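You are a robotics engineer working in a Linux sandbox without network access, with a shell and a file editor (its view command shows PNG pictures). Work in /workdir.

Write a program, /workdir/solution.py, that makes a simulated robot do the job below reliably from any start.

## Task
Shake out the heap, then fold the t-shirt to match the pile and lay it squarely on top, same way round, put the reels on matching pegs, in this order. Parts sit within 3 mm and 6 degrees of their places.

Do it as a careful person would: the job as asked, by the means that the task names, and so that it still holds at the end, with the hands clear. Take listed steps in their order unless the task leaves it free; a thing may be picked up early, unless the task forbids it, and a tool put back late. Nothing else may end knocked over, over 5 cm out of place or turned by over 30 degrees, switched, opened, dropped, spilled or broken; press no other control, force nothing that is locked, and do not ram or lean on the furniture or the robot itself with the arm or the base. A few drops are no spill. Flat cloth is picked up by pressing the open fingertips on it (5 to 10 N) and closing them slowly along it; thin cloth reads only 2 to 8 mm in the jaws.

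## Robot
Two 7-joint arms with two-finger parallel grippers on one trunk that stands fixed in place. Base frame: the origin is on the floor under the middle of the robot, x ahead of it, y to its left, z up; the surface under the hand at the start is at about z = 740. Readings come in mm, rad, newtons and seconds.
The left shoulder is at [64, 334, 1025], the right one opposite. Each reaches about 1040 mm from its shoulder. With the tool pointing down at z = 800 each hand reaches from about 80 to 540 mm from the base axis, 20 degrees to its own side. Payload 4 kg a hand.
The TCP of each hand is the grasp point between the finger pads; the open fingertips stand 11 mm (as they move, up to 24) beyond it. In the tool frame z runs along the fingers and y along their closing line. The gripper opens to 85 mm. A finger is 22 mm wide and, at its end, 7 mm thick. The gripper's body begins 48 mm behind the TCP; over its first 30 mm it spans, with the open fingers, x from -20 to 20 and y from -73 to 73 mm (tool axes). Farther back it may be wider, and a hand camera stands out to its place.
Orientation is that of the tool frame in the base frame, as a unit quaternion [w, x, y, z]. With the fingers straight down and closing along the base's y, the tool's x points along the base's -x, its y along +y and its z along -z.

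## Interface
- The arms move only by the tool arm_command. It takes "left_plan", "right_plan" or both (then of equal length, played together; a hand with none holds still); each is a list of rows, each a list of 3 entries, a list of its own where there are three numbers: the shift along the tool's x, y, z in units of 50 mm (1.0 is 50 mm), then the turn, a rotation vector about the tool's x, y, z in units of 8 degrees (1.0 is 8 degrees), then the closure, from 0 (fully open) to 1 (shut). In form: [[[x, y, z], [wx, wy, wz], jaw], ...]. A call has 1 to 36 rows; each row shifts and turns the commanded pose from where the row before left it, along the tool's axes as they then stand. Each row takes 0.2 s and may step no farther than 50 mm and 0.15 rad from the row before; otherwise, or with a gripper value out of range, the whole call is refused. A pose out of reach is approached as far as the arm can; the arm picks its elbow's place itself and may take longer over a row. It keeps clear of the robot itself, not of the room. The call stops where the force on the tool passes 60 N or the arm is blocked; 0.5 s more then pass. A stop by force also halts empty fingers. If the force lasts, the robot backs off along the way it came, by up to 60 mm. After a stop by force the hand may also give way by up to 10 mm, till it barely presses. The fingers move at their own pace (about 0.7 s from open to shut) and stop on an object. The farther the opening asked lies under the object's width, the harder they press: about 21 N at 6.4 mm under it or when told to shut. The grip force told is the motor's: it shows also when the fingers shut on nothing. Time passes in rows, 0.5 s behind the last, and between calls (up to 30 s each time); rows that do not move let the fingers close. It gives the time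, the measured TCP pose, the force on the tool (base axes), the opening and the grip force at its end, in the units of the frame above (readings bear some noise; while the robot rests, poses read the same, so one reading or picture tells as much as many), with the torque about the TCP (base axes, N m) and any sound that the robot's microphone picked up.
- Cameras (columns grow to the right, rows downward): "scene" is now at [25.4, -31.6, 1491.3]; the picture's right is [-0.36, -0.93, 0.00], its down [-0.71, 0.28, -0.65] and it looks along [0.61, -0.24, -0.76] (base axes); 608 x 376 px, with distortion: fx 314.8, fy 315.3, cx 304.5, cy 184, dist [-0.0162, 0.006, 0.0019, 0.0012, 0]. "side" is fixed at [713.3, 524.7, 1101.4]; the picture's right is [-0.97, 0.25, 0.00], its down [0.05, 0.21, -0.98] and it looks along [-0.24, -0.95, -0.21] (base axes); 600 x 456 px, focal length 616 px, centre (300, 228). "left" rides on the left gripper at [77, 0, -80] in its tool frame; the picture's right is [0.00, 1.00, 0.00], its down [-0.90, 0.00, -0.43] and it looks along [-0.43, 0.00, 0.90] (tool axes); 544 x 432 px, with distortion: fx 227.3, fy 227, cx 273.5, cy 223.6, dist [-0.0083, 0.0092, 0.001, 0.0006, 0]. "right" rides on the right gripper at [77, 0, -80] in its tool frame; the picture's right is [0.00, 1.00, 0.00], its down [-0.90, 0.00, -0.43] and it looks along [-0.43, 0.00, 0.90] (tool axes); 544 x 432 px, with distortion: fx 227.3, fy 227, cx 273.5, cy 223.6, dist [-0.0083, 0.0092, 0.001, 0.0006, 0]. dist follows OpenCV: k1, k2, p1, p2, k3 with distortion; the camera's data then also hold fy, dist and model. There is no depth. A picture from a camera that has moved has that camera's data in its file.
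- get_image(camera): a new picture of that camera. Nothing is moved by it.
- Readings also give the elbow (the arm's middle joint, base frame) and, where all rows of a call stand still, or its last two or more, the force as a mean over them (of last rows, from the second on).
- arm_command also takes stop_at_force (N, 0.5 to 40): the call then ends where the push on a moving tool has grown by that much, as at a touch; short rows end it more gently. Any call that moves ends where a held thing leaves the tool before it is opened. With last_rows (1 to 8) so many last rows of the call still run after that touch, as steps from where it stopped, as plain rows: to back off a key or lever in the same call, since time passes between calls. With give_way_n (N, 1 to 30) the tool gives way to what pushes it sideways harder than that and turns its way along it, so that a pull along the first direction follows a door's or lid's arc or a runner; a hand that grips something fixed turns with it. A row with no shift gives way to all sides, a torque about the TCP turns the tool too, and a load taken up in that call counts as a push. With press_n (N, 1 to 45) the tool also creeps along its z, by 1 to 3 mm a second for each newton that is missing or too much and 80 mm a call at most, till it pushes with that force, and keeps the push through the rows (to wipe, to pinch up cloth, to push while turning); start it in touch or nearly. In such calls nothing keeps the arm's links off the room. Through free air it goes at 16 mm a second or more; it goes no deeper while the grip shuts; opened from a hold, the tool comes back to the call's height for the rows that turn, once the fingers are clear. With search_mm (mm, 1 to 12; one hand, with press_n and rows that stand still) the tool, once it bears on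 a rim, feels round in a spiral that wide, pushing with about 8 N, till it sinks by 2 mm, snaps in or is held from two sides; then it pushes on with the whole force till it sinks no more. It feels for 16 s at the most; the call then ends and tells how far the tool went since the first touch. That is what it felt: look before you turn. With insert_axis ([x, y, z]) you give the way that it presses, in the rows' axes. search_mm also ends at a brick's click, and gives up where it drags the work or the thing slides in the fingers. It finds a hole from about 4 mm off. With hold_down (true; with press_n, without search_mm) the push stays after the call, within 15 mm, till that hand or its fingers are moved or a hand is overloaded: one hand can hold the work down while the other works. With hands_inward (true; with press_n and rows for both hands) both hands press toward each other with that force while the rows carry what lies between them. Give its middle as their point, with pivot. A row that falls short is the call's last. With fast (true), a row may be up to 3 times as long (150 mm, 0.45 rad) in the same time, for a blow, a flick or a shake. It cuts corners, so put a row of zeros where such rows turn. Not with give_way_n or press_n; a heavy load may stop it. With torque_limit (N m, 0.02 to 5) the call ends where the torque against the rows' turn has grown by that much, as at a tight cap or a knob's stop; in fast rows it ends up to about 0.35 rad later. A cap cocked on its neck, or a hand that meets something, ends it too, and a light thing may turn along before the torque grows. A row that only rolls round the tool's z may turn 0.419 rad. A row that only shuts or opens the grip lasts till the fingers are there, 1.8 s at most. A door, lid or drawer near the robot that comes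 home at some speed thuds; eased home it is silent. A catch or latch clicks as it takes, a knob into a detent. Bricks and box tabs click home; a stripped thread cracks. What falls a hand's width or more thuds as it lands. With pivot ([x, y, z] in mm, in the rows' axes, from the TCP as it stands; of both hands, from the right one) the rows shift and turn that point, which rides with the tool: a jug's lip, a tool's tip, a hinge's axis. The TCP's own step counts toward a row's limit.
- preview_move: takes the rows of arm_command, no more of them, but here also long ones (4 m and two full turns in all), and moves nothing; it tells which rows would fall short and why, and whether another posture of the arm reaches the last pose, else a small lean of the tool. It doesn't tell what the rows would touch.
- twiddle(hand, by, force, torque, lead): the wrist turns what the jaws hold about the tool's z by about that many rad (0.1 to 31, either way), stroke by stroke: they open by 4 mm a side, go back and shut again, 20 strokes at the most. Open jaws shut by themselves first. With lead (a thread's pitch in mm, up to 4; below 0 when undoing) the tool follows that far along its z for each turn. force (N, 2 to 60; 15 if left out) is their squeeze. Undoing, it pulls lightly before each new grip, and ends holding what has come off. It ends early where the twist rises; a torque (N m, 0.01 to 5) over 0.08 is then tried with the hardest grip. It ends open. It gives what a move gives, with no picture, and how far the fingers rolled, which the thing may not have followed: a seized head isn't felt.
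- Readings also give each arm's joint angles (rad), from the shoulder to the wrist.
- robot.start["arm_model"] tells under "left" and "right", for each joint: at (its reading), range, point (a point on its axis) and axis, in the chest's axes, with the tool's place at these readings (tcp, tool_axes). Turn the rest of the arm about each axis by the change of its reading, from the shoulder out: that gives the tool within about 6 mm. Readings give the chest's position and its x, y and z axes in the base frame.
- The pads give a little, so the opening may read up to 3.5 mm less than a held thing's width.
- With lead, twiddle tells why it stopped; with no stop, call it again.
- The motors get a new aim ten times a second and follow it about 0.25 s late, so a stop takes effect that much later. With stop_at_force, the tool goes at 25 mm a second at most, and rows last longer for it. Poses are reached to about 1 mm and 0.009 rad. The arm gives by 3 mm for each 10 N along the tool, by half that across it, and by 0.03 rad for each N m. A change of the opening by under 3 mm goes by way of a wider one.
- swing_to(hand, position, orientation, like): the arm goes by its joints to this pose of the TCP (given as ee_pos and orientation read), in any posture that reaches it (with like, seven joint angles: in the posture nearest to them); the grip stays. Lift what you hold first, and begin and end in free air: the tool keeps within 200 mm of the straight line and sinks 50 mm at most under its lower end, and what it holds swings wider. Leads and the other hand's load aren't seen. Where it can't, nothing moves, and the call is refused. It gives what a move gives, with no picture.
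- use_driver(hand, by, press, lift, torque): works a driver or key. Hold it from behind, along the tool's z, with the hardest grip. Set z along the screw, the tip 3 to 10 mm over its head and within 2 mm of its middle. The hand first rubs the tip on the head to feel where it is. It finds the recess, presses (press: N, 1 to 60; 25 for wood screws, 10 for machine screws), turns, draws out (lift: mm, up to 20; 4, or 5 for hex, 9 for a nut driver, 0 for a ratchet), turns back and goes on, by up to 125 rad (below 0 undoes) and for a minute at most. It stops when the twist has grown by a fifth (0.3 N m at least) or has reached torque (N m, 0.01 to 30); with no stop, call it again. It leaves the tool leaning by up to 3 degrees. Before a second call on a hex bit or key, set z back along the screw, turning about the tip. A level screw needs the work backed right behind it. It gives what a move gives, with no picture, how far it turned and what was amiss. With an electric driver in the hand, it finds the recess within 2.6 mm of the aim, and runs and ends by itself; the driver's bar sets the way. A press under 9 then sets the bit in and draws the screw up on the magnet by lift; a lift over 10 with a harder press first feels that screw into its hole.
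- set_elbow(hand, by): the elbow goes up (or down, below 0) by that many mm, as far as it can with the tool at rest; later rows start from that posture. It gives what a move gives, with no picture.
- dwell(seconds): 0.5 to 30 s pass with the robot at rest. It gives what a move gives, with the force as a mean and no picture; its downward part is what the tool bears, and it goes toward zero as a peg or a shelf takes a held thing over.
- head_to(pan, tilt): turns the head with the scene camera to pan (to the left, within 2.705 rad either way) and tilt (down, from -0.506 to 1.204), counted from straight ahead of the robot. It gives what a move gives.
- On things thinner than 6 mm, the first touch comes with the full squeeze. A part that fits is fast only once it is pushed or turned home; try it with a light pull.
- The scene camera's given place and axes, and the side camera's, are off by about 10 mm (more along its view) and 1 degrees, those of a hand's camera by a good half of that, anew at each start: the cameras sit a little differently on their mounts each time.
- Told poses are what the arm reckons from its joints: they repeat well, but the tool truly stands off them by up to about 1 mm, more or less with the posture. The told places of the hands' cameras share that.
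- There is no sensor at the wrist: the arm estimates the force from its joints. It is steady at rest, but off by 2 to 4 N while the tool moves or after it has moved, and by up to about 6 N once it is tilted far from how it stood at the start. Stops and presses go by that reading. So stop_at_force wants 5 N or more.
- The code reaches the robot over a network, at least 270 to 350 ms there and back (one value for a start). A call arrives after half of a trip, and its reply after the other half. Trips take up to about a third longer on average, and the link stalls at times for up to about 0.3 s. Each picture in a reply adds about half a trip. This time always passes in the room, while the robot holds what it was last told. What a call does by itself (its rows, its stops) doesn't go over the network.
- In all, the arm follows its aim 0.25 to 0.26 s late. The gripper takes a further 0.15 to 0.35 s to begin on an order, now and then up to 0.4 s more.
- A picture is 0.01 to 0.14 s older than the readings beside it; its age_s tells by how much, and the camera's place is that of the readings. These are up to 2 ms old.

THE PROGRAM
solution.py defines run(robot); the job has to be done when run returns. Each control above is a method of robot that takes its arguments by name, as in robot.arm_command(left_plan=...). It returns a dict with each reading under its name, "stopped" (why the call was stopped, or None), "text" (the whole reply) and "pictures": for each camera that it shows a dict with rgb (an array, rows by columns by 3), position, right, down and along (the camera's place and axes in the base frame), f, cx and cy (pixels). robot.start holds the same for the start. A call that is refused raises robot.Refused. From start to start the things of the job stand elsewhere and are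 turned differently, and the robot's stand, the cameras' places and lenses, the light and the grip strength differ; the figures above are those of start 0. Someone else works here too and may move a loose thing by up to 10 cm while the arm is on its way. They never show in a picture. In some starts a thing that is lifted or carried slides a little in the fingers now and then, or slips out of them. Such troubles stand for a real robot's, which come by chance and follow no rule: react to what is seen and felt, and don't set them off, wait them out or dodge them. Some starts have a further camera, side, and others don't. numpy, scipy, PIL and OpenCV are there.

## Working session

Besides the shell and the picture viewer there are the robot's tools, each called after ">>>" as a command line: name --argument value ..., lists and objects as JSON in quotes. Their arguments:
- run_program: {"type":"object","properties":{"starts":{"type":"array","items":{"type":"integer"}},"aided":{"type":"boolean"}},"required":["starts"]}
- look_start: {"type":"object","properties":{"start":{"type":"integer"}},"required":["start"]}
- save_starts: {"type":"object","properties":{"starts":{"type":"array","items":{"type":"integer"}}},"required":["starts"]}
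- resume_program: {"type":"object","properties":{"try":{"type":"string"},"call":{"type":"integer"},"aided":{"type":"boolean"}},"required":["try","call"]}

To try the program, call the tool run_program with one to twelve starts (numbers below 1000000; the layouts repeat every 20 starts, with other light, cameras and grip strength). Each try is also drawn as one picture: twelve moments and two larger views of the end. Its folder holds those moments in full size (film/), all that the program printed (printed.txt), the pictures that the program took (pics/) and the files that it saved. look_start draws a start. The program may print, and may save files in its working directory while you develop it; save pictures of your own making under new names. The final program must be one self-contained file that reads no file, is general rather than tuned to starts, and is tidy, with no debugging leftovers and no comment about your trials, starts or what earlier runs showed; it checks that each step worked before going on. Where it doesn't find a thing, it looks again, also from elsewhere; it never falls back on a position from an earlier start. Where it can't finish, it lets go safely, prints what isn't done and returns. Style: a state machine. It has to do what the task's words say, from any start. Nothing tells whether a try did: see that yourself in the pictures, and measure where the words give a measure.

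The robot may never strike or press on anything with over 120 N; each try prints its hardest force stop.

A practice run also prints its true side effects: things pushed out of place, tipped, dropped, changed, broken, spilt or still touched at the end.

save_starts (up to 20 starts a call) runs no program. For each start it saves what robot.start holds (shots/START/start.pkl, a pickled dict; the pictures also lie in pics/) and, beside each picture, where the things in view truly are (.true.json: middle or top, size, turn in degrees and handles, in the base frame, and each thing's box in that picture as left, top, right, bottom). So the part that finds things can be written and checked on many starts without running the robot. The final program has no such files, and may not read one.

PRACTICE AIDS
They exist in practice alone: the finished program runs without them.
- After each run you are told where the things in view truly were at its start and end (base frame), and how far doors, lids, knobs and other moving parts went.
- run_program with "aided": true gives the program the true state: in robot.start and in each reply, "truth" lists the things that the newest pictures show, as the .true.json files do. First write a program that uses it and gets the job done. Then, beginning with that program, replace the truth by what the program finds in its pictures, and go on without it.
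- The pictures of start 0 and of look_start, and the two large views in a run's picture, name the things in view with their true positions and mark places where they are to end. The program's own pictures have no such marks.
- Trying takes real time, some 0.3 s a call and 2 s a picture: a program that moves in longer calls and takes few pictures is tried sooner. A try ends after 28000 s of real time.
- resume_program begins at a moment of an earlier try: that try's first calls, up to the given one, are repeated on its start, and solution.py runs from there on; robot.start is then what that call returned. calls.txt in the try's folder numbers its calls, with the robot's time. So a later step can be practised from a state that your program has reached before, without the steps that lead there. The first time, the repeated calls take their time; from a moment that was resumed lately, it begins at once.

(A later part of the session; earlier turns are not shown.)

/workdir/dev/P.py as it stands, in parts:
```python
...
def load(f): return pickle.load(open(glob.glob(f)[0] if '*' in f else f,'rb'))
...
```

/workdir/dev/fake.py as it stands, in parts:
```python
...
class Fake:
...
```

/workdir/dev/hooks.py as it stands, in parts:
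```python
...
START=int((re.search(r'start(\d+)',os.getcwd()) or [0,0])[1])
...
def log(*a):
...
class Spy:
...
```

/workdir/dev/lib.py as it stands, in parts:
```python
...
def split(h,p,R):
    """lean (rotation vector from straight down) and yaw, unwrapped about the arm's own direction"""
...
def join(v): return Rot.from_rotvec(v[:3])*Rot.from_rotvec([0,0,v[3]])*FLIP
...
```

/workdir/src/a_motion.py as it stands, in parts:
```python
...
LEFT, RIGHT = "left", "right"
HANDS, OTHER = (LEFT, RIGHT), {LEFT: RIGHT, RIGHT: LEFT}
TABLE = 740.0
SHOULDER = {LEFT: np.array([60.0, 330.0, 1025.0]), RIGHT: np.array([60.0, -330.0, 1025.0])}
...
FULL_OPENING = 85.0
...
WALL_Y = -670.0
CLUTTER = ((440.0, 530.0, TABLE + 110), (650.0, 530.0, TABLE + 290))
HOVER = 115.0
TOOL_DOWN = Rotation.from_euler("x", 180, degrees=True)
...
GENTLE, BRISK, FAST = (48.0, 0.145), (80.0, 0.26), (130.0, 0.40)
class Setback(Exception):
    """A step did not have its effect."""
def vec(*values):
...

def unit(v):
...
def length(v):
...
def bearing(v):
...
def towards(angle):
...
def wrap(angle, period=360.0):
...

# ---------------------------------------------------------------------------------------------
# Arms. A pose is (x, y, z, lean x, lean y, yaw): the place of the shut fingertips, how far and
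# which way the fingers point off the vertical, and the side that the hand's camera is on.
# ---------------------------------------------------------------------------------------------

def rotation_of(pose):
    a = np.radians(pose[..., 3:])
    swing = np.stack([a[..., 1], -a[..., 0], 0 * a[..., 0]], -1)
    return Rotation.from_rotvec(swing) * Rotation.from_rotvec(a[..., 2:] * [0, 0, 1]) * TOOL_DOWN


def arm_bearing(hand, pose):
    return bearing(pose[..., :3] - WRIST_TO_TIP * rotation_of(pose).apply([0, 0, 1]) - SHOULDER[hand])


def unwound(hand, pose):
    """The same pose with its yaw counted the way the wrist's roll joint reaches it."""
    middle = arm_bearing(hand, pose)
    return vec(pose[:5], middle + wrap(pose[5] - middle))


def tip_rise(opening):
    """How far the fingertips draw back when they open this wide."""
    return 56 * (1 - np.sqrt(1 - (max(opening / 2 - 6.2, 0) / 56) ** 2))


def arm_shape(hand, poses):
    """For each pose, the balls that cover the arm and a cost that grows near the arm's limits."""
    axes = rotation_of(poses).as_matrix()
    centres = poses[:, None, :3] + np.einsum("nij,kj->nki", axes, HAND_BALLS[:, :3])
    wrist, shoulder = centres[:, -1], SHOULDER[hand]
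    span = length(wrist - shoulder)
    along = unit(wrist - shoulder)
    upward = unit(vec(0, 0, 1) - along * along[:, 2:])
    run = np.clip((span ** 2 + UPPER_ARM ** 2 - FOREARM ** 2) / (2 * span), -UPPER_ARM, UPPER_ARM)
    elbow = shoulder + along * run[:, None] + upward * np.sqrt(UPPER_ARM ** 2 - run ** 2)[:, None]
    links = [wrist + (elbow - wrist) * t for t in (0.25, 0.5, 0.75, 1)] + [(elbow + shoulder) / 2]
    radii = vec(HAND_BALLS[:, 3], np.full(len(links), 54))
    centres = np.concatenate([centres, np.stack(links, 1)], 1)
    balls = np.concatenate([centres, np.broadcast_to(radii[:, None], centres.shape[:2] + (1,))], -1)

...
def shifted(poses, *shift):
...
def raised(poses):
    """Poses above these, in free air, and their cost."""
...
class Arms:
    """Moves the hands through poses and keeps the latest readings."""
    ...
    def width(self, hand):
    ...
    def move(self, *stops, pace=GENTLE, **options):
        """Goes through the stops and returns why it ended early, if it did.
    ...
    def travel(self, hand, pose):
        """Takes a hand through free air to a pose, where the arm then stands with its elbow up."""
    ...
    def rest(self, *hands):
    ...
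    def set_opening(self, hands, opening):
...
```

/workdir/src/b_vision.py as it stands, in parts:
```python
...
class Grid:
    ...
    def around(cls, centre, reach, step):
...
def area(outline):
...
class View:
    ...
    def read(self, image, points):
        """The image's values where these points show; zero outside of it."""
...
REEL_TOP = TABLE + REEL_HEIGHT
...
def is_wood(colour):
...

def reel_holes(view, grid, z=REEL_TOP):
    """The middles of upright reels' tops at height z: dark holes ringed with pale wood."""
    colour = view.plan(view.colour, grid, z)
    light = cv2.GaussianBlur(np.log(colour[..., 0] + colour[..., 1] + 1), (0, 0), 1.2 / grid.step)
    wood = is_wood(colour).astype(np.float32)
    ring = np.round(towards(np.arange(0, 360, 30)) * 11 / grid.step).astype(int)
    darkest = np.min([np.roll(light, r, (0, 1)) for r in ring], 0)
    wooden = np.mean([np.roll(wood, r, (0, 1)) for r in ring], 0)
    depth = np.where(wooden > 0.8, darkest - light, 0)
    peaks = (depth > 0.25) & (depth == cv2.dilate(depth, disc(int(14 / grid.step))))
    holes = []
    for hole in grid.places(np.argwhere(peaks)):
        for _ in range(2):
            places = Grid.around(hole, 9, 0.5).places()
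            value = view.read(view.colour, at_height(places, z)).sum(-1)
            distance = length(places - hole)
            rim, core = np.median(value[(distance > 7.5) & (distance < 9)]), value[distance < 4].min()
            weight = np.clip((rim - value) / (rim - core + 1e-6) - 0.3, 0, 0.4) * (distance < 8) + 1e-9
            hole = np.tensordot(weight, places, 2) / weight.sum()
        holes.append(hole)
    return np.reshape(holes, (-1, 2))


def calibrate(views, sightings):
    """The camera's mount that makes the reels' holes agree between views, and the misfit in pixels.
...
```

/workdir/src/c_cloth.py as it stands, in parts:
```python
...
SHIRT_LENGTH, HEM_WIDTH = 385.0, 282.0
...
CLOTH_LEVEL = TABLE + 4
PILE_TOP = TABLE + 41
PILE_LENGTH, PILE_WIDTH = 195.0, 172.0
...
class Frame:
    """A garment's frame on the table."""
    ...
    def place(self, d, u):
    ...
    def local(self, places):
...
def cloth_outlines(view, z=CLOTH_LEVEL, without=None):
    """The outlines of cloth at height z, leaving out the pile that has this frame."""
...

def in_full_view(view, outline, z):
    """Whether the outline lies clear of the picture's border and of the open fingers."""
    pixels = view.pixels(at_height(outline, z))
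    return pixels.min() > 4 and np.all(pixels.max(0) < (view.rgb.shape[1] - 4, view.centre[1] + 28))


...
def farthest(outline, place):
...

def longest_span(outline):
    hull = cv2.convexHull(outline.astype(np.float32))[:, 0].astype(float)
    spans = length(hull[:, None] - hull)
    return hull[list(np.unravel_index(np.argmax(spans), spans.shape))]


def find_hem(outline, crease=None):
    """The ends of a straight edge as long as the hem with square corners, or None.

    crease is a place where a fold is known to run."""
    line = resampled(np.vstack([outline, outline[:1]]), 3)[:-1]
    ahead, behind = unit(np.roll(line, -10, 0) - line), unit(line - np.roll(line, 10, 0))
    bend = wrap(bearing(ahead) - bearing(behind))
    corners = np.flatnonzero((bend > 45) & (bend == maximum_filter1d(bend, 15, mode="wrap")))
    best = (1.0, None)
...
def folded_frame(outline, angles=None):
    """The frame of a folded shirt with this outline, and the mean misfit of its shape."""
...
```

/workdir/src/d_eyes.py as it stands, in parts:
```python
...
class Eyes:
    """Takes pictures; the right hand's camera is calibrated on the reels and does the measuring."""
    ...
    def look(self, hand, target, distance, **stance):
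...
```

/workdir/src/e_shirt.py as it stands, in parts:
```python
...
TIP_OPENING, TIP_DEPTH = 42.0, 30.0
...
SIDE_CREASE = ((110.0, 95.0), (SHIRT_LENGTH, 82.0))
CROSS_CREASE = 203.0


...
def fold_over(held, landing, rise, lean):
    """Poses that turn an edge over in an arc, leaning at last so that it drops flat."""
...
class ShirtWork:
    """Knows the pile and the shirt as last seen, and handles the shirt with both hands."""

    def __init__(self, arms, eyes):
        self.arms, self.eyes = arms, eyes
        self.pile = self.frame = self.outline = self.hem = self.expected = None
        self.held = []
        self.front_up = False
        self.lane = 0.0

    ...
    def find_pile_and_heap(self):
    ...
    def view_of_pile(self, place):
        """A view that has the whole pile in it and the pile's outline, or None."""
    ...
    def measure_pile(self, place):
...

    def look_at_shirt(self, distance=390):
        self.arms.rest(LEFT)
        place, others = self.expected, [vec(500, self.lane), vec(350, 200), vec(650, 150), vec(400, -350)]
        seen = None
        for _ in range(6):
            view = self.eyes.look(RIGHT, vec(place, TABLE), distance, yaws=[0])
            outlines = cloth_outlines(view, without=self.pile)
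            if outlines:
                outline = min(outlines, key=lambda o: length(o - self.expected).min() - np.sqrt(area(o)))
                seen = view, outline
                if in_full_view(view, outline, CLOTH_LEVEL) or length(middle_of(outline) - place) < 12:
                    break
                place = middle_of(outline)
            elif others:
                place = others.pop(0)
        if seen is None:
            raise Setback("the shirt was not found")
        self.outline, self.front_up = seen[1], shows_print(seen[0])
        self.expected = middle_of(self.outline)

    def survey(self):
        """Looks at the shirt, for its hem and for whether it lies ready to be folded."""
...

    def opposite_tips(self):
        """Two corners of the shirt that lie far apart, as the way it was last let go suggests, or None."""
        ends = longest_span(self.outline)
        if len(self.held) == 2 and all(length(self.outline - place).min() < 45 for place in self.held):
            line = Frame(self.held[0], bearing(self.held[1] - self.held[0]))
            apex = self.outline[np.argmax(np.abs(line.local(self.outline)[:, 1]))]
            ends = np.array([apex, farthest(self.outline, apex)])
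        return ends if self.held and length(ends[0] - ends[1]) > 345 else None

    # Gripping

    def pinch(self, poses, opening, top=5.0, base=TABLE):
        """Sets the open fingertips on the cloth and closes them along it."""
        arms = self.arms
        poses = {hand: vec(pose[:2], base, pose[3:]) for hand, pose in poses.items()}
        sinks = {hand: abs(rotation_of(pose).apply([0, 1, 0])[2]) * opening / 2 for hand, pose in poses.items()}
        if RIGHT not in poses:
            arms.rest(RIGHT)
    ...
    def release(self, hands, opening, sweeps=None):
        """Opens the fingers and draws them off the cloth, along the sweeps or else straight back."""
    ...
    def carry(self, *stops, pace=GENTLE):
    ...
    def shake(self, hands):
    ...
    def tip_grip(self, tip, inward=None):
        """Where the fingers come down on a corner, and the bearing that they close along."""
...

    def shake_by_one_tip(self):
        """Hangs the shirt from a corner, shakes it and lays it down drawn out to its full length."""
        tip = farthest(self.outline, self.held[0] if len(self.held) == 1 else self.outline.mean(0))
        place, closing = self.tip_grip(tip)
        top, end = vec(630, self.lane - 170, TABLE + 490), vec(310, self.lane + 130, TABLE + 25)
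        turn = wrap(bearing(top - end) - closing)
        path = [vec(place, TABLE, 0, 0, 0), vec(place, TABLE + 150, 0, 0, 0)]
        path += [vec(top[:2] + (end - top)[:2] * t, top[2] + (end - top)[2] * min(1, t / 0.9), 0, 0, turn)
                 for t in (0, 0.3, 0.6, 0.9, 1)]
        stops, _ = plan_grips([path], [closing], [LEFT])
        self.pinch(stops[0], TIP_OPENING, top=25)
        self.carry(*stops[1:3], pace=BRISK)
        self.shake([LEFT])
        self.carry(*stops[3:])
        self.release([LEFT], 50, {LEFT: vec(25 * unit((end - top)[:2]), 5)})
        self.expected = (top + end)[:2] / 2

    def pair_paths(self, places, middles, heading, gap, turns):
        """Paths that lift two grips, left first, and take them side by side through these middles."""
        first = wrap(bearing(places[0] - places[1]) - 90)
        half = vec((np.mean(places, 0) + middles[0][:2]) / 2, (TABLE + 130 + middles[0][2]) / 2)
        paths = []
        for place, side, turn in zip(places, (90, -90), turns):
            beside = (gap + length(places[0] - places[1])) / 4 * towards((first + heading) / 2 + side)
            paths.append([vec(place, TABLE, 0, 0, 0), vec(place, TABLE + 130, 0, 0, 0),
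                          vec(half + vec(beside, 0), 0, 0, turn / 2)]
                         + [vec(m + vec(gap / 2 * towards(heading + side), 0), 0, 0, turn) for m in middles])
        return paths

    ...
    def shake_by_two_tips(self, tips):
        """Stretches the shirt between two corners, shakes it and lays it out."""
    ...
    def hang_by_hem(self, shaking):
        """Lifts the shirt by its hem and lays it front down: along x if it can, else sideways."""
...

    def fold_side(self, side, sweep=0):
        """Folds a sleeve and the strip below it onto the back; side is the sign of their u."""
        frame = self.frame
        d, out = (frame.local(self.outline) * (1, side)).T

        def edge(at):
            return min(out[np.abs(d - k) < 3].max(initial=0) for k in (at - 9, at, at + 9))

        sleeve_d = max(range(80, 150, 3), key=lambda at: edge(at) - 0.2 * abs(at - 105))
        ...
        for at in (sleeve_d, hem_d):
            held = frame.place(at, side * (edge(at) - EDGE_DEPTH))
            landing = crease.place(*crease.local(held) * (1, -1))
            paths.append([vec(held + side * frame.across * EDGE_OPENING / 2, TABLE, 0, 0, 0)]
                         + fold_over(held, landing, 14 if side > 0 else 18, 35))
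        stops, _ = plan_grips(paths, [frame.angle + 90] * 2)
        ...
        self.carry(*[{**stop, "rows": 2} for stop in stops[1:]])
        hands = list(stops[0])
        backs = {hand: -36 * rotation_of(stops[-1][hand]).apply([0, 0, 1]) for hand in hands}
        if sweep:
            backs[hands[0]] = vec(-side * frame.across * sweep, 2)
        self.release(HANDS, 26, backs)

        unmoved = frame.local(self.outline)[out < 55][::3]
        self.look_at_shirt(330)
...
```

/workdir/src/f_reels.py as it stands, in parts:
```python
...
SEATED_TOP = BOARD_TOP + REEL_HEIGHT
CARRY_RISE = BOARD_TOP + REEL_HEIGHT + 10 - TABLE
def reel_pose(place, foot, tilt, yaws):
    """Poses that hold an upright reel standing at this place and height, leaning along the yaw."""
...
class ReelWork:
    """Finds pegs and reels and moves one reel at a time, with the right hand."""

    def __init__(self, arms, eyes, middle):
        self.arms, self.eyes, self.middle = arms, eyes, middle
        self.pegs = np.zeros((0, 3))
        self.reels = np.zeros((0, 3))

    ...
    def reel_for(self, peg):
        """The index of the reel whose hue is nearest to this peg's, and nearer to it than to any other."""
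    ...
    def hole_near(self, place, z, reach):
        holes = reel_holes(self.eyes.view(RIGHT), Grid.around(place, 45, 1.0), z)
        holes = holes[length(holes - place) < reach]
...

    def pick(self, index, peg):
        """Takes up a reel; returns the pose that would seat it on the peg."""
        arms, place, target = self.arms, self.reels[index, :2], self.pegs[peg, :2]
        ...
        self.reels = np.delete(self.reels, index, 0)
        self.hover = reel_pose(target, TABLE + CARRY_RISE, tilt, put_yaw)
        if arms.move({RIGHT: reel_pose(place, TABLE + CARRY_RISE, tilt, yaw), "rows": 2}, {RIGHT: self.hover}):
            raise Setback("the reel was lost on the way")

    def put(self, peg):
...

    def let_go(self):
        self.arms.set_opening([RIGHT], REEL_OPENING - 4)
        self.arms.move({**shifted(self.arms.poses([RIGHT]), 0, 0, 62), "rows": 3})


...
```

```bash
cd /workdir; python3 - <<'E'
p='src/a_motion.py'; s=open(p).read()
s=s.replace('''CLUTTER = ((440.0, 530.0, TABLE + 110), (650.0, 530.0, TABLE + 290))
''','''# The arms keep off the table's cluttered left end: beyond these x and y, and below these z.
CLUTTER = np.array([(440.0, 530.0, TABLE + 110), (660.0, 515.0, TABLE + 280)])
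''')
open(p,'w').write(s)

p='src/c_cloth.py'; s=open(p).read()
i=s.index('def longest_span'); j=s.index('def find_hem'); s=s[:i]+s[j:]
open(p,'w').write(s)

p='src/e_shirt.py'; s=open(p).read()
s=s.replace("CROSS_CREASE = 203.0\n","HEM_LANDING = 24.0\nPACKET_OPENING, PACKET_DEPTH = 60.0, 40.0\n")
i=s.index('    def opposite_tips'); j=s.index('    # Gripping')
s=s[:i]+'''    def lowest_tip(self):
        """The corner that hung lowest when the shirt was last held, or else the one that sticks out most."""
        if not self.held or any(length(self.outline - place).min() > 60 for place in self.held):
            return farthest(self.outline, self.outline.mean(0))
        if len(self.held) == 1:
            return farthest(self.outline, self.held[0])
        line = Frame(self.held[0], bearing(self.held[1] - self.held[0]))
        return self.outline[np.argmax(np.abs(line.local(self.outline)[:, 1]))]

'''+s[j:]
i=s.index('    def shake_by_one_tip'); j=s.index('    def pair_paths')
s=s[:i]+'''    def hanging_path(self, place, closing):
        """Poses of the left hand that lift the shirt from this place and lay it down drawn out."""
        top, end = vec(630, self.lane - 170, TABLE + 490), vec(310, self.lane + 130, TABLE + 25)
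        turn = wrap(bearing(top - end) - closing)
        path = [vec(place, TABLE, 0, 0, 0), vec(place, TABLE + 190, 0, 0, 0)]
        path += [vec(top[:2] + (end - top)[:2] * t, top[2] + (end - top)[2] * min(1, t / 0.9), 0, 0, turn)
                 for t in (0, 0.3, 0.6, 0.9, 1)]
        return plan_grips([path], [closing], [LEFT])[0]

    def shake_from_one_hand(self, stops):
        self.carry(*stops[1:3], pace=BRISK)
        self.shake([LEFT])
        self.carry(*stops[3:])
        start, end = stops[2][LEFT][:2], stops[-1][LEFT][:2]
        self.release([LEFT], 60, {LEFT: vec(25 * unit(end - start), 5)})
        self.expected = (start + end) / 2

    def shake_by_top(self, base=TABLE):
        """Shakes the shirt out by its topmost cloth, so that one of its corners comes to hang alone."""
        arms = self.arms
        centre, sides, angle = cv2.minAreaRect(self.outline.astype(np.float32))
        stops = self.hanging_path(vec(centre), angle + 90 * (sides[0] > sides[1]))
        arms.rest(RIGHT)
        if not arms.travel(LEFT, shifted(stops[0], 0, 0, 190)[LEFT]):
            raise Setback("the hand cannot get to the heap")
        for height in (36, 20, 8):
            arms.move({**shifted(stops[0], 0, 0, base - TABLE + 80), "open": FULL_OPENING, "rows": 4})
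            arms.move(shifted(stops[0], 0, 0, base - TABLE + height), stop_at_force=10)
            arms.set_opening([LEFT], 0)
            if arms.width(LEFT) > 1:
                break
        self.shake_from_one_hand(stops)

    def shake_by_one_tip(self, tip):
        stops = self.hanging_path(*self.tip_grip(tip))
        self.pinch(stops[0], TIP_OPENING, top=25)
        self.shake_from_one_hand(stops)

'''+s[j:]
s=s.replace("def fold_side(self, side, sweep=0):","def fold_side(self, side):")
s=s.replace('''        hands = list(stops[0])
        backs = {hand: -36 * rotation_of(stops[-1][hand]).apply([0, 0, 1]) for hand in hands}
        if sweep:
            backs[hands[0]] = vec(-side * frame.across * sweep, 2)
        self.release(HANDS, 26, backs)
''','''        self.release(HANDS, 26)
''')
s=s.replace('''    def look_at_shirt(self, distance=390):''','''    def look_at_shirt(self, distance=390, z=CLOTH_LEVEL):''').replace("cloth_outlines(view, without=self.pile)","cloth_outlines(view, z, self.pile)").replace("in_full_view(view, outline, CLOTH_LEVEL)","in_full_view(view, outline, z)")
s+='''
    def fold_across(self):
        """Folds the hem up to the shoulders, which leaves the collar underneath."""
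        frame = self.frame
        d, u = frame.local(self.outline).T
        band = u[(d > SHIRT_LENGTH - 45) & (d < SHIRT_LENGTH - 10)]
        middle, half = (band.max() + band.min()) / 2, max(54, np.ptp(band) / 2 - 19)
        paths = []
        for at in (half, -half):
            held = frame.place(d[np.abs(u - middle - at) < 12].max() - 30, middle + at)
            paths.append([vec(held + 20 * frame.along, TABLE, 0, 0, 0)]
                         + fold_over(held, frame.place(HEM_LANDING + 30, at), 26, 35))
        stops, _ = plan_grips(paths, [frame.angle] * 2, HANDS)
        self.pinch(stops[0], 40, top=20)
        self.carry(*[{**stop, "rows": 2} for stop in stops[1:]])
        self.release(HANDS, 28)
        self.expected = frame.place(PILE_LENGTH / 2, 0)

    def measure_packet(self):
        self.look_at_shirt(260, TABLE + 10)
        self.frame, misfit = folded_frame(self.outline, [self.frame.angle])
        size = np.ptp(self.frame.local(self.outline), axis=0)
        if misfit > 4 or np.abs(size - (PILE_LENGTH + 4, PILE_WIDTH + 6)).max() > 18:
            raise Setback("the folded shirt does not match the pile")

    # Stacking

    def stack(self, drape=22, sweep=40):
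        """Lifts the folded shirt by its fold and draws it, collar up, over the pile's collar end onto the pile."""
        frame, pile = self.frame, self.pile
        d, u = frame.local(self.outline).T
        band = u[(d > d.max() - 50) & (d < d.max() - 15)]
        middle, half = (band.max() + band.min()) / 2, np.ptp(band) / 2 - 18
        turn = wrap(pile.angle - frame.angle + 180)
        inward, outward = -frame.along, -pile.along
        paths = []
        for at in (middle + half, middle - half):
            hang = d[np.abs(u - at) < 12].max() - PACKET_DEPTH
            held = frame.place(hang, at)
            goal = pile.place(hang + 7 + (PILE_LENGTH - d.max()) / 2, -1.03 * at)
            path = [vec(held - inward * (PACKET_OPENING / 2 - 2), TABLE, inward * 16, 0)]
            path += [vec(held + inward * run, z, inward * lean, 0)
                     for run, z, lean in ((8, TABLE + 75, 12), (80, TABLE + 160, 0), (100, PILE_TOP + 200, 0))]
            path += [vec(goal + outward * run, PILE_TOP + rise, outward * lean, turn) for run, rise, lean in
                     ((168 + drape, 200, 0), (168 + drape, 170 - drape, 5), (104, 114, 15), (40, 56, 28), (0, 16, 35))]
            paths.append(path)
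        stops, _ = plan_grips(paths, [frame.angle] * 2, HANDS)
        self.pinch(stops[0], PACKET_OPENING, top=30)
        self.carry(*[{**stop, "rows": 12 if k == 3 else 3} for k, stop in enumerate(stops[1:])])
        self.release(HANDS, 30, dict.fromkeys(HANDS, vec(pile.along * sweep, 2)))

    def press(self, places, closing, opening, base, hands=None):
        """Presses the cloth flat at these places with the fingertips."""
        arms = self.arms
        poses = plan_grips([[vec(place, base, 0, 0, 0)] for place in places], [closing] * len(places), hands)[0][0]
        above = raised(poses)[0]
        for hand in sorted(poses, reverse=True):
            if length(arms.pose(hand) - above[hand]) > 70:
                arms.travel(hand, above[hand])
        arms.move({**shifted(poses, 0, 0, 45), "open": opening, "rows": 4})
        for hand, pose in poses.items():
            arms.move({hand: pose, "rows": 3}, stop_at_force=5)
        arms.move({**shifted(poses, 0, 0, 45), "rows": 3}, above)
'''
open(p,'w').write(s)

p='src/b_vision.py'; s=open(p).read()
s=s.replace('''def reel_holes(view, grid, z=REEL_TOP):
    """The middles of upright reels' tops at height z: dark holes ringed with pale wood."""''','''def reel_holes(view, grid, z=REEL_TOP, shaded=False):
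    """The middles of upright reels' tops at height z: dark holes ringed with wood, which shade discolours."""''').replace("wood = is_wood(colour).astype(np.float32)","wood = (is_wood(colour) | shaded).astype(np.float32)")
open(p,'w').write(s)

p='src/f_reels.py'; s=open(p).read()
s=s.replace('''    def __init__(self, arms, eyes, middle):
        self.arms, self.eyes, self.middle = arms, eyes, middle
''','''    def __init__(self, arms, eyes):
        self.arms, self.eyes = arms, eyes
        self.middle = self.taken_from = None
''')
s=s.replace("Grid.around(place, 45, 1.0), z)","Grid.around(place, 45, 1.0), z, shaded=True)")
s=s.replace('''        self.hover = reel_pose(target, TABLE + CARRY_RISE, tilt, put_yaw)
        if arms.move({RIGHT: reel_pose(place, TABLE + CARRY_RISE, tilt, yaw), "rows": 2}, {RIGHT: self.hover}):''','''        self.taken_from = reel_pose(place, TABLE, tilt, yaw)
        if arms.move({RIGHT: reel_pose(place, TABLE + CARRY_RISE, tilt, yaw), "rows": 2},
                     {RIGHT: reel_pose(target, TABLE + CARRY_RISE, tilt, put_yaw)}):''')
s=s.replace('''"""Takes up a reel; returns the pose that would seat it on the peg."""''','''"""Takes up a reel and brings it over the peg."""''')
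s=s.replace('''    def let_go(self):
''','''    def put_back(self):
        """Sets a reel that is still in the hand down where it stood, and frees the hand."""
        arms = self.arms
        if self.taken_from is not None and arms.opening[RIGHT] == 0 and arms.width(RIGHT) > 25:
            here = arms.pose(RIGHT)
            above = self.taken_from + vec(0, 0, CARRY_RISE + 10, 0, 0, 0)
            arms.move({RIGHT: vec(here[:2], above[2], here[3:])}, {RIGHT: above})
            arms.move({RIGHT: self.taken_from}, stop_at_force=6)
        self.let_go()

    def let_go(self):
        self.taken_from = None
''')
open(p,'w').write(s)

open('src/g_job.py','w').write('''

# ---------------------------------------------------------------------------------------------
# The job as a state machine
# ---------------------------------------------------------------------------------------------

MOST_SHAKES, MOST_SETBACKS = 36, 14


class Job:
    """Each state does one step, checks it and returns the next state."""

    def __init__(self, robot):
        self.arms = Arms(robot)
        self.eyes = Eyes(self.arms)
        self.shirt = ShirtWork(self.arms, self.eyes)
        self.reels = ReelWork(self.arms, self.eyes)
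        self.shakes = self.blind_shakes = self.hem_shakes = self.setbacks = 0
        self.empty_pegs = []
        self.recovery = self.prepare
        self.undone = ["shaking out the heap", "folding the t-shirt", "laying it on the pile",
                       "putting the reels on their pegs"]
        self.steps_done = 0

    def run(self):
        state = self.prepare
        while state:
            try:
                state = state()
            except (Setback, self.arms.robot.Refused) as setback:
                print("Setback:", setback)
                self.setbacks += 1
                state = self.recovery if self.setbacks < MOST_SETBACKS else None
        self.finish()

    def prepare(self):
        self.arms.rest(LEFT)
        self.reels.middle = self.eyes.calibrate()
        self.shirt.find_pile_and_heap()
        return self.survey_shirt

    def survey_shirt(self):
        self.steps_done, self.recovery = 0, self.drop_shirt
        self.shirt.survey()
        if self.shirt.frame:
            return self.fold_sides
        self.shakes += 1
        if self.shakes > MOST_SHAKES:
            return None
        return self.lay_flat if self.shirt.hem is not None and self.hem_shakes < 3 else self.shake_out

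    def shake_out(self):
        """Takes the shirt by the corner that hung lowest, in rounds that begin afresh at its top."""
        shirt = self.shirt
        turn = self.blind_shakes % 7
        self.blind_shakes += 1
        self.hem_shakes = 0
        tip = shirt.lowest_tip()
        other = farthest(shirt.outline, tip)
        if turn == 0 and area(shirt.outline) < 55000:
            shirt.shake_by_top()
        elif turn in (1, 6) or length(other - tip) < 345:
            shirt.shake_by_one_tip(tip)
        else:
            shirt.shake_by_two_tips(np.array([tip, other]))
        return self.survey_shirt

    def lay_flat(self):
        self.blind_shakes = 2
        self.hem_shakes += 1
        self.shirt.hang_by_hem(shaking=self.hem_shakes > 1)
        return self.survey_shirt

    def fold_sides(self):
        self.steps_done, self.hem_shakes, self.blind_shakes = 1, 0, 0
        self.shirt.fold_side(1)
        self.shirt.fold_side(-1)
        return self.fold_across

    def fold_across(self):
        self.shirt.fold_across()
        self.shirt.measure_packet()
        return self.stack

    def stack(self):
        self.steps_done = 2
        if not self.shirt.measure_pile(self.shirt.pile.place(PILE_LENGTH / 2, 0)):
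            self.shirt.find_pile_and_heap()
        self.shirt.stack()
        return self.check_stack

    def check_stack(self):
        self.shirt.view_of_pile(self.shirt.pile.place(PILE_LENGTH / 2, 0))
        return self.find_pegs

    def drop_shirt(self):
        holding = [hand for hand in HANDS if self.arms.opening[hand] == 0]
        if holding:
            self.shirt.release(holding, 60)
        self.shirt.held = []
        return self.survey_shirt

    def find_pegs(self):
        self.steps_done, self.recovery = 3, self.find_pegs
        self.reels.find_pegs()
        self.empty_pegs = list(np.argsort(-length(self.reels.pegs[:, :2] - SHOULDER[RIGHT][:2])))
        return self.find_reels

    def find_reels(self):
        self.recovery = self.put_reel_back
        self.reels.find_reels(self.empty_pegs)
        return self.move_reel

    def move_reel(self):
        peg = self.empty_pegs[0]
        reel = self.reels.reel_for(peg)
        if reel is None:
            self.empty_pegs.append(self.empty_pegs.pop(0))
            raise Setback("a reel was not found")
        self.reels.pick(reel, peg)
        self.reels.put(peg)
        self.empty_pegs.pop(0)
        return self.move_reel if self.empty_pegs else self.check_reels

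    def put_reel_back(self):
        self.reels.put_back()
        return self.find_reels

    def check_reels(self):
        self.eyes.look(RIGHT, vec(self.reels.pegs[:, :2].mean(0), SEATED_TOP), 130)
        self.steps_done = 4
        return None

    def finish(self):
        self.arms.rest(LEFT, RIGHT)
        if self.steps_done < len(self.undone):
            print("Not done:", ", ".join(self.undone[self.steps_done:]))


def run(robot):
    Job(robot).run()
''')

open('dev/exp12.py','w').write('''MOST_SHAKES,MOST_SETBACKS=9,5
def wrapm(cls,name):
    f=getattr(cls,name)
    def g(self,*a,**k):
        log('=='+name,*[np.round(x).astype(int).tolist() for x in a if isinstance(x,np.ndarray)]); SPY.tag=name
        try: return f(self,*a,**k)
        except Setback as x: log('SETBACK',x); raise
    setattr(cls,name,g)
V=START%4
_stack=ShirtWork.stack
def stack(w):
    a=w.arms; P=w.pile; log('VAR',V,'pile',P.place(97.5,0).round(),round(P.angle),'packet',np.ptp(w.frame.local(w.outline),axis=0).round())
    _stack(w,drape=22 if START%8<4 else 8,sweep=45 if V!=3 else 20); log('LAID',SPY.shirt())
    w.view_of_pile(P.place(97.5,0))
    if V>0:
        w.press([P.place(165,-62),P.place(165,62)],P.angle,26,PILE_TOP,HANDS); SPY.tag='pressed'; w.view_of_pile(P.place(97.5,0))
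    SPY.tag='side'; c=vec(P.place(97,0),790); w.eyes.look(RIGHT,c,170,yaws=[P.angle-90],lean=62*towards(P.angle-90))
    log('END',SPY.shirt(),[(t['centre'],t['yaw']) for t in SPY.truth or [] if 'folded' in t['name']]); SPY.cloth=False
ShirtWork.stack=stack
_across=ShirtWork.fold_across
def fold_across(w):
    f=w.frame
    if START%2: w.press([f.place(100,55),f.place(100,-55)],f.angle,44,TABLE,HANDS); SPY.tag='patted'; w.look_at_shirt(330)
    SPY.tag='across'; _across(w)
ShirtWork.fold_across=fold_across
for n in 'shake_by_top shake_by_one_tip shake_by_two_tips hang_by_hem fold_side fold_across measure_packet stack'.split(): wrapm(ShirtWork,n)
for n in 'find_pegs find_reels pick put put_back'.split(): wrapm(ReelWork,n)
def run(robot):
    global SPY
    SPY=Spy(robot); j=Job(SPY)
    _c=j.eyes.calibrate
    def cal():
        m=_c(); pickle.dump(j.eyes.mounts[RIGHT],open('mount.pkl','wb')); return m
    j.eyes.calibrate=cal; j.run()
    log('REELS',j.reels.pegs.round(1).tolist(),[(t['name'][:3],t['centre'],t['tilt']) for t in SPY.truth if 'reel' in t['name']])
''')
E
cd dev; cat > t.py <<'E'
from P import *
from fake import Fake
M=pickle.load(open('/workdir/dev/mounts.pkl','rb'))
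_pg=plan_grips
def plan_grips(*a,**k):
    t=time.time(); r=_pg(*a,**k); print('   plan',round(r[1],1),f'{time.time()-t:.2f}s',[' '.join(f"{h[0]}{np.round(p[3:]).astype(int).tolist()}" for h,p in r[0][i].items()) for i in (0,len(r[0])//2,-1)]); return r
import P; P.plan_grips=plan_grips
def setup(run,tag):
    pics={'right':load(f'/workdir/runs/{run}/{tag}*')['pic'],'scene':load(f'/workdir/runs/008_start1/p*_scene_hem0hang.pkl')['pic']}
    fk=Fake(lambda k:None,None); fk.get_image=lambda camera:dict(fk.r,pictures={camera:pics[camera]})
    j=Job(fk); j.eyes.mounts[RIGHT]=load(f'/workdir/runs/{run}/mount.pkl'); w=j.shirt; w.lane=-80; w.expected=vec(450,-100); w.pile=Frame((530,300),180); j.pics=pics; return j
if __name__=='__main__':
    j=setup('011_start25','p08'); s=j.survey_shirt(); print(s.__name__); s(); print(j.shirt.held)
    for t in ('p09','p10','p11','p12','p14'):
        j.pics['right']=load(f'/workdir/runs/011_start25/{t}*')['pic']; s=j.survey_shirt(); print(t,s.__name__)
        try: s()
        except Setback as x: print(x)
    w=j.shirt; j.pics['right']=load(f'/workdir/runs/011_start25/p16*')['pic']; w.look_at_shirt(); w.press([w.frame.place(100,55),w.frame.place(100,-55)],0,44,TABLE,HANDS); w.fold_across()
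    j.pics['right']=load(f'/workdir/runs/011_start25/p18*')['pic']; w.measure_packet(); print(np.ptp(w.frame.local(w.outline),axis=0),w.frame.origin,w.frame.angle); w.stack()
    P_=w.pile; w.press([P_.place(165,-62),P_.place(165,62)],P_.angle,26,PILE_TOP,HANDS); j.drop_shirt(); j.finish()
E
python3 t.py | cut -c1-200
```

```text
shake_out
   plan 9.8 0.03s ['l[0, 0, -15]', 'l[11, -9, -133]', 'l[0, 0, -133]']
[array([310.00000041,  49.99999966])]
p09 shake_out
   plan 10.0 0.03s ['l[-1, -7, -103]', 'l[11, -9, 47]', 'l[0, 0, 47]']
p10 shake_out
   plan 1.1 0.50s ['l[-4, -2, -155] r[-11, 5, -24]', 'l[7, 0, -157] r[0, 0, -26]', 'l[0, 0, -157] r[-7, 0, -26]']
p11 shake_out
   plan 0.4 0.50s ['l[0, 0, 37] r[0, 0, 52]', 'l[7, 0, -4] r[0, 0, 11]', 'l[0, 0, -4] r[-8, -1, 11]']
p12 lay_flat
   plan 15.1 0.43s ['l[0, 0, -42] r[0, 0, 48]', 'l[2, 14, -45] r[-21, 0, 45]', 'l[0, 0, -45] r[0, 0, 45]']
p14 fold_sides
   plan 1.7 0.59s ['l[0, 0, -1] r[7, 0, -1]', 'l[2, 14, -1] r[1, 23, -1]', 'l[2, 35, -1] r[2, 35, -1]']
a side of the shirt did not fold in
   plan 1.2 0.11s ['l[0, -20, 90] r[0, 8, -90]', 'l[0, -20, 90] r[0, 8, -90]', 'l[0, -20, 90] r[0, 8, -90]']
   plan 14.6 0.29s ['l[0, -20, 89] r[0, 8, -91]', 'l[14, -24, 89] r[23, 0, -91]', 'l[5, -28, 89] r[13, -5, -91]']
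[200.19469397 173.62113633] [322.89015325 -69.42878588] 1.5176781141211961
   plan 21.8 0.40s ['l[-14, -24, 92] r[-16, 0, -88]', 'l[0, -4, 90] r[16, 13, -90]', 'l[4, -6, 90] r[0, 28, -90]']
   plan 2.1 0.11s ['l[0, -28, 90] r[0, 8, 90]', 'l[0, -28, 90] r[0, 8, 90]', 'l[0, -28, 90] r[0, 8, 90]']
Not done: folding the t-shirt, laying it on the pile, putting the reels on their pegs
```

```bash
cd /workdir; python3 - <<'E'
p='dev/exp12.py'; s=open(p).read()
s=s.replace("w.press([f.place(100,55),f.place(100,-55)],f.angle,44,TABLE,HANDS);","[w.press([f.place(d,0)],f.angle+90,52,TABLE,[RIGHT]) for d in (75,120)];")
open(p,'w').write(s)
E
cat src/[a-z]_*.py dev/hooks.py dev/exp12.py > solution.py; python3 -c "import solution"
```

```text
(no output)
```

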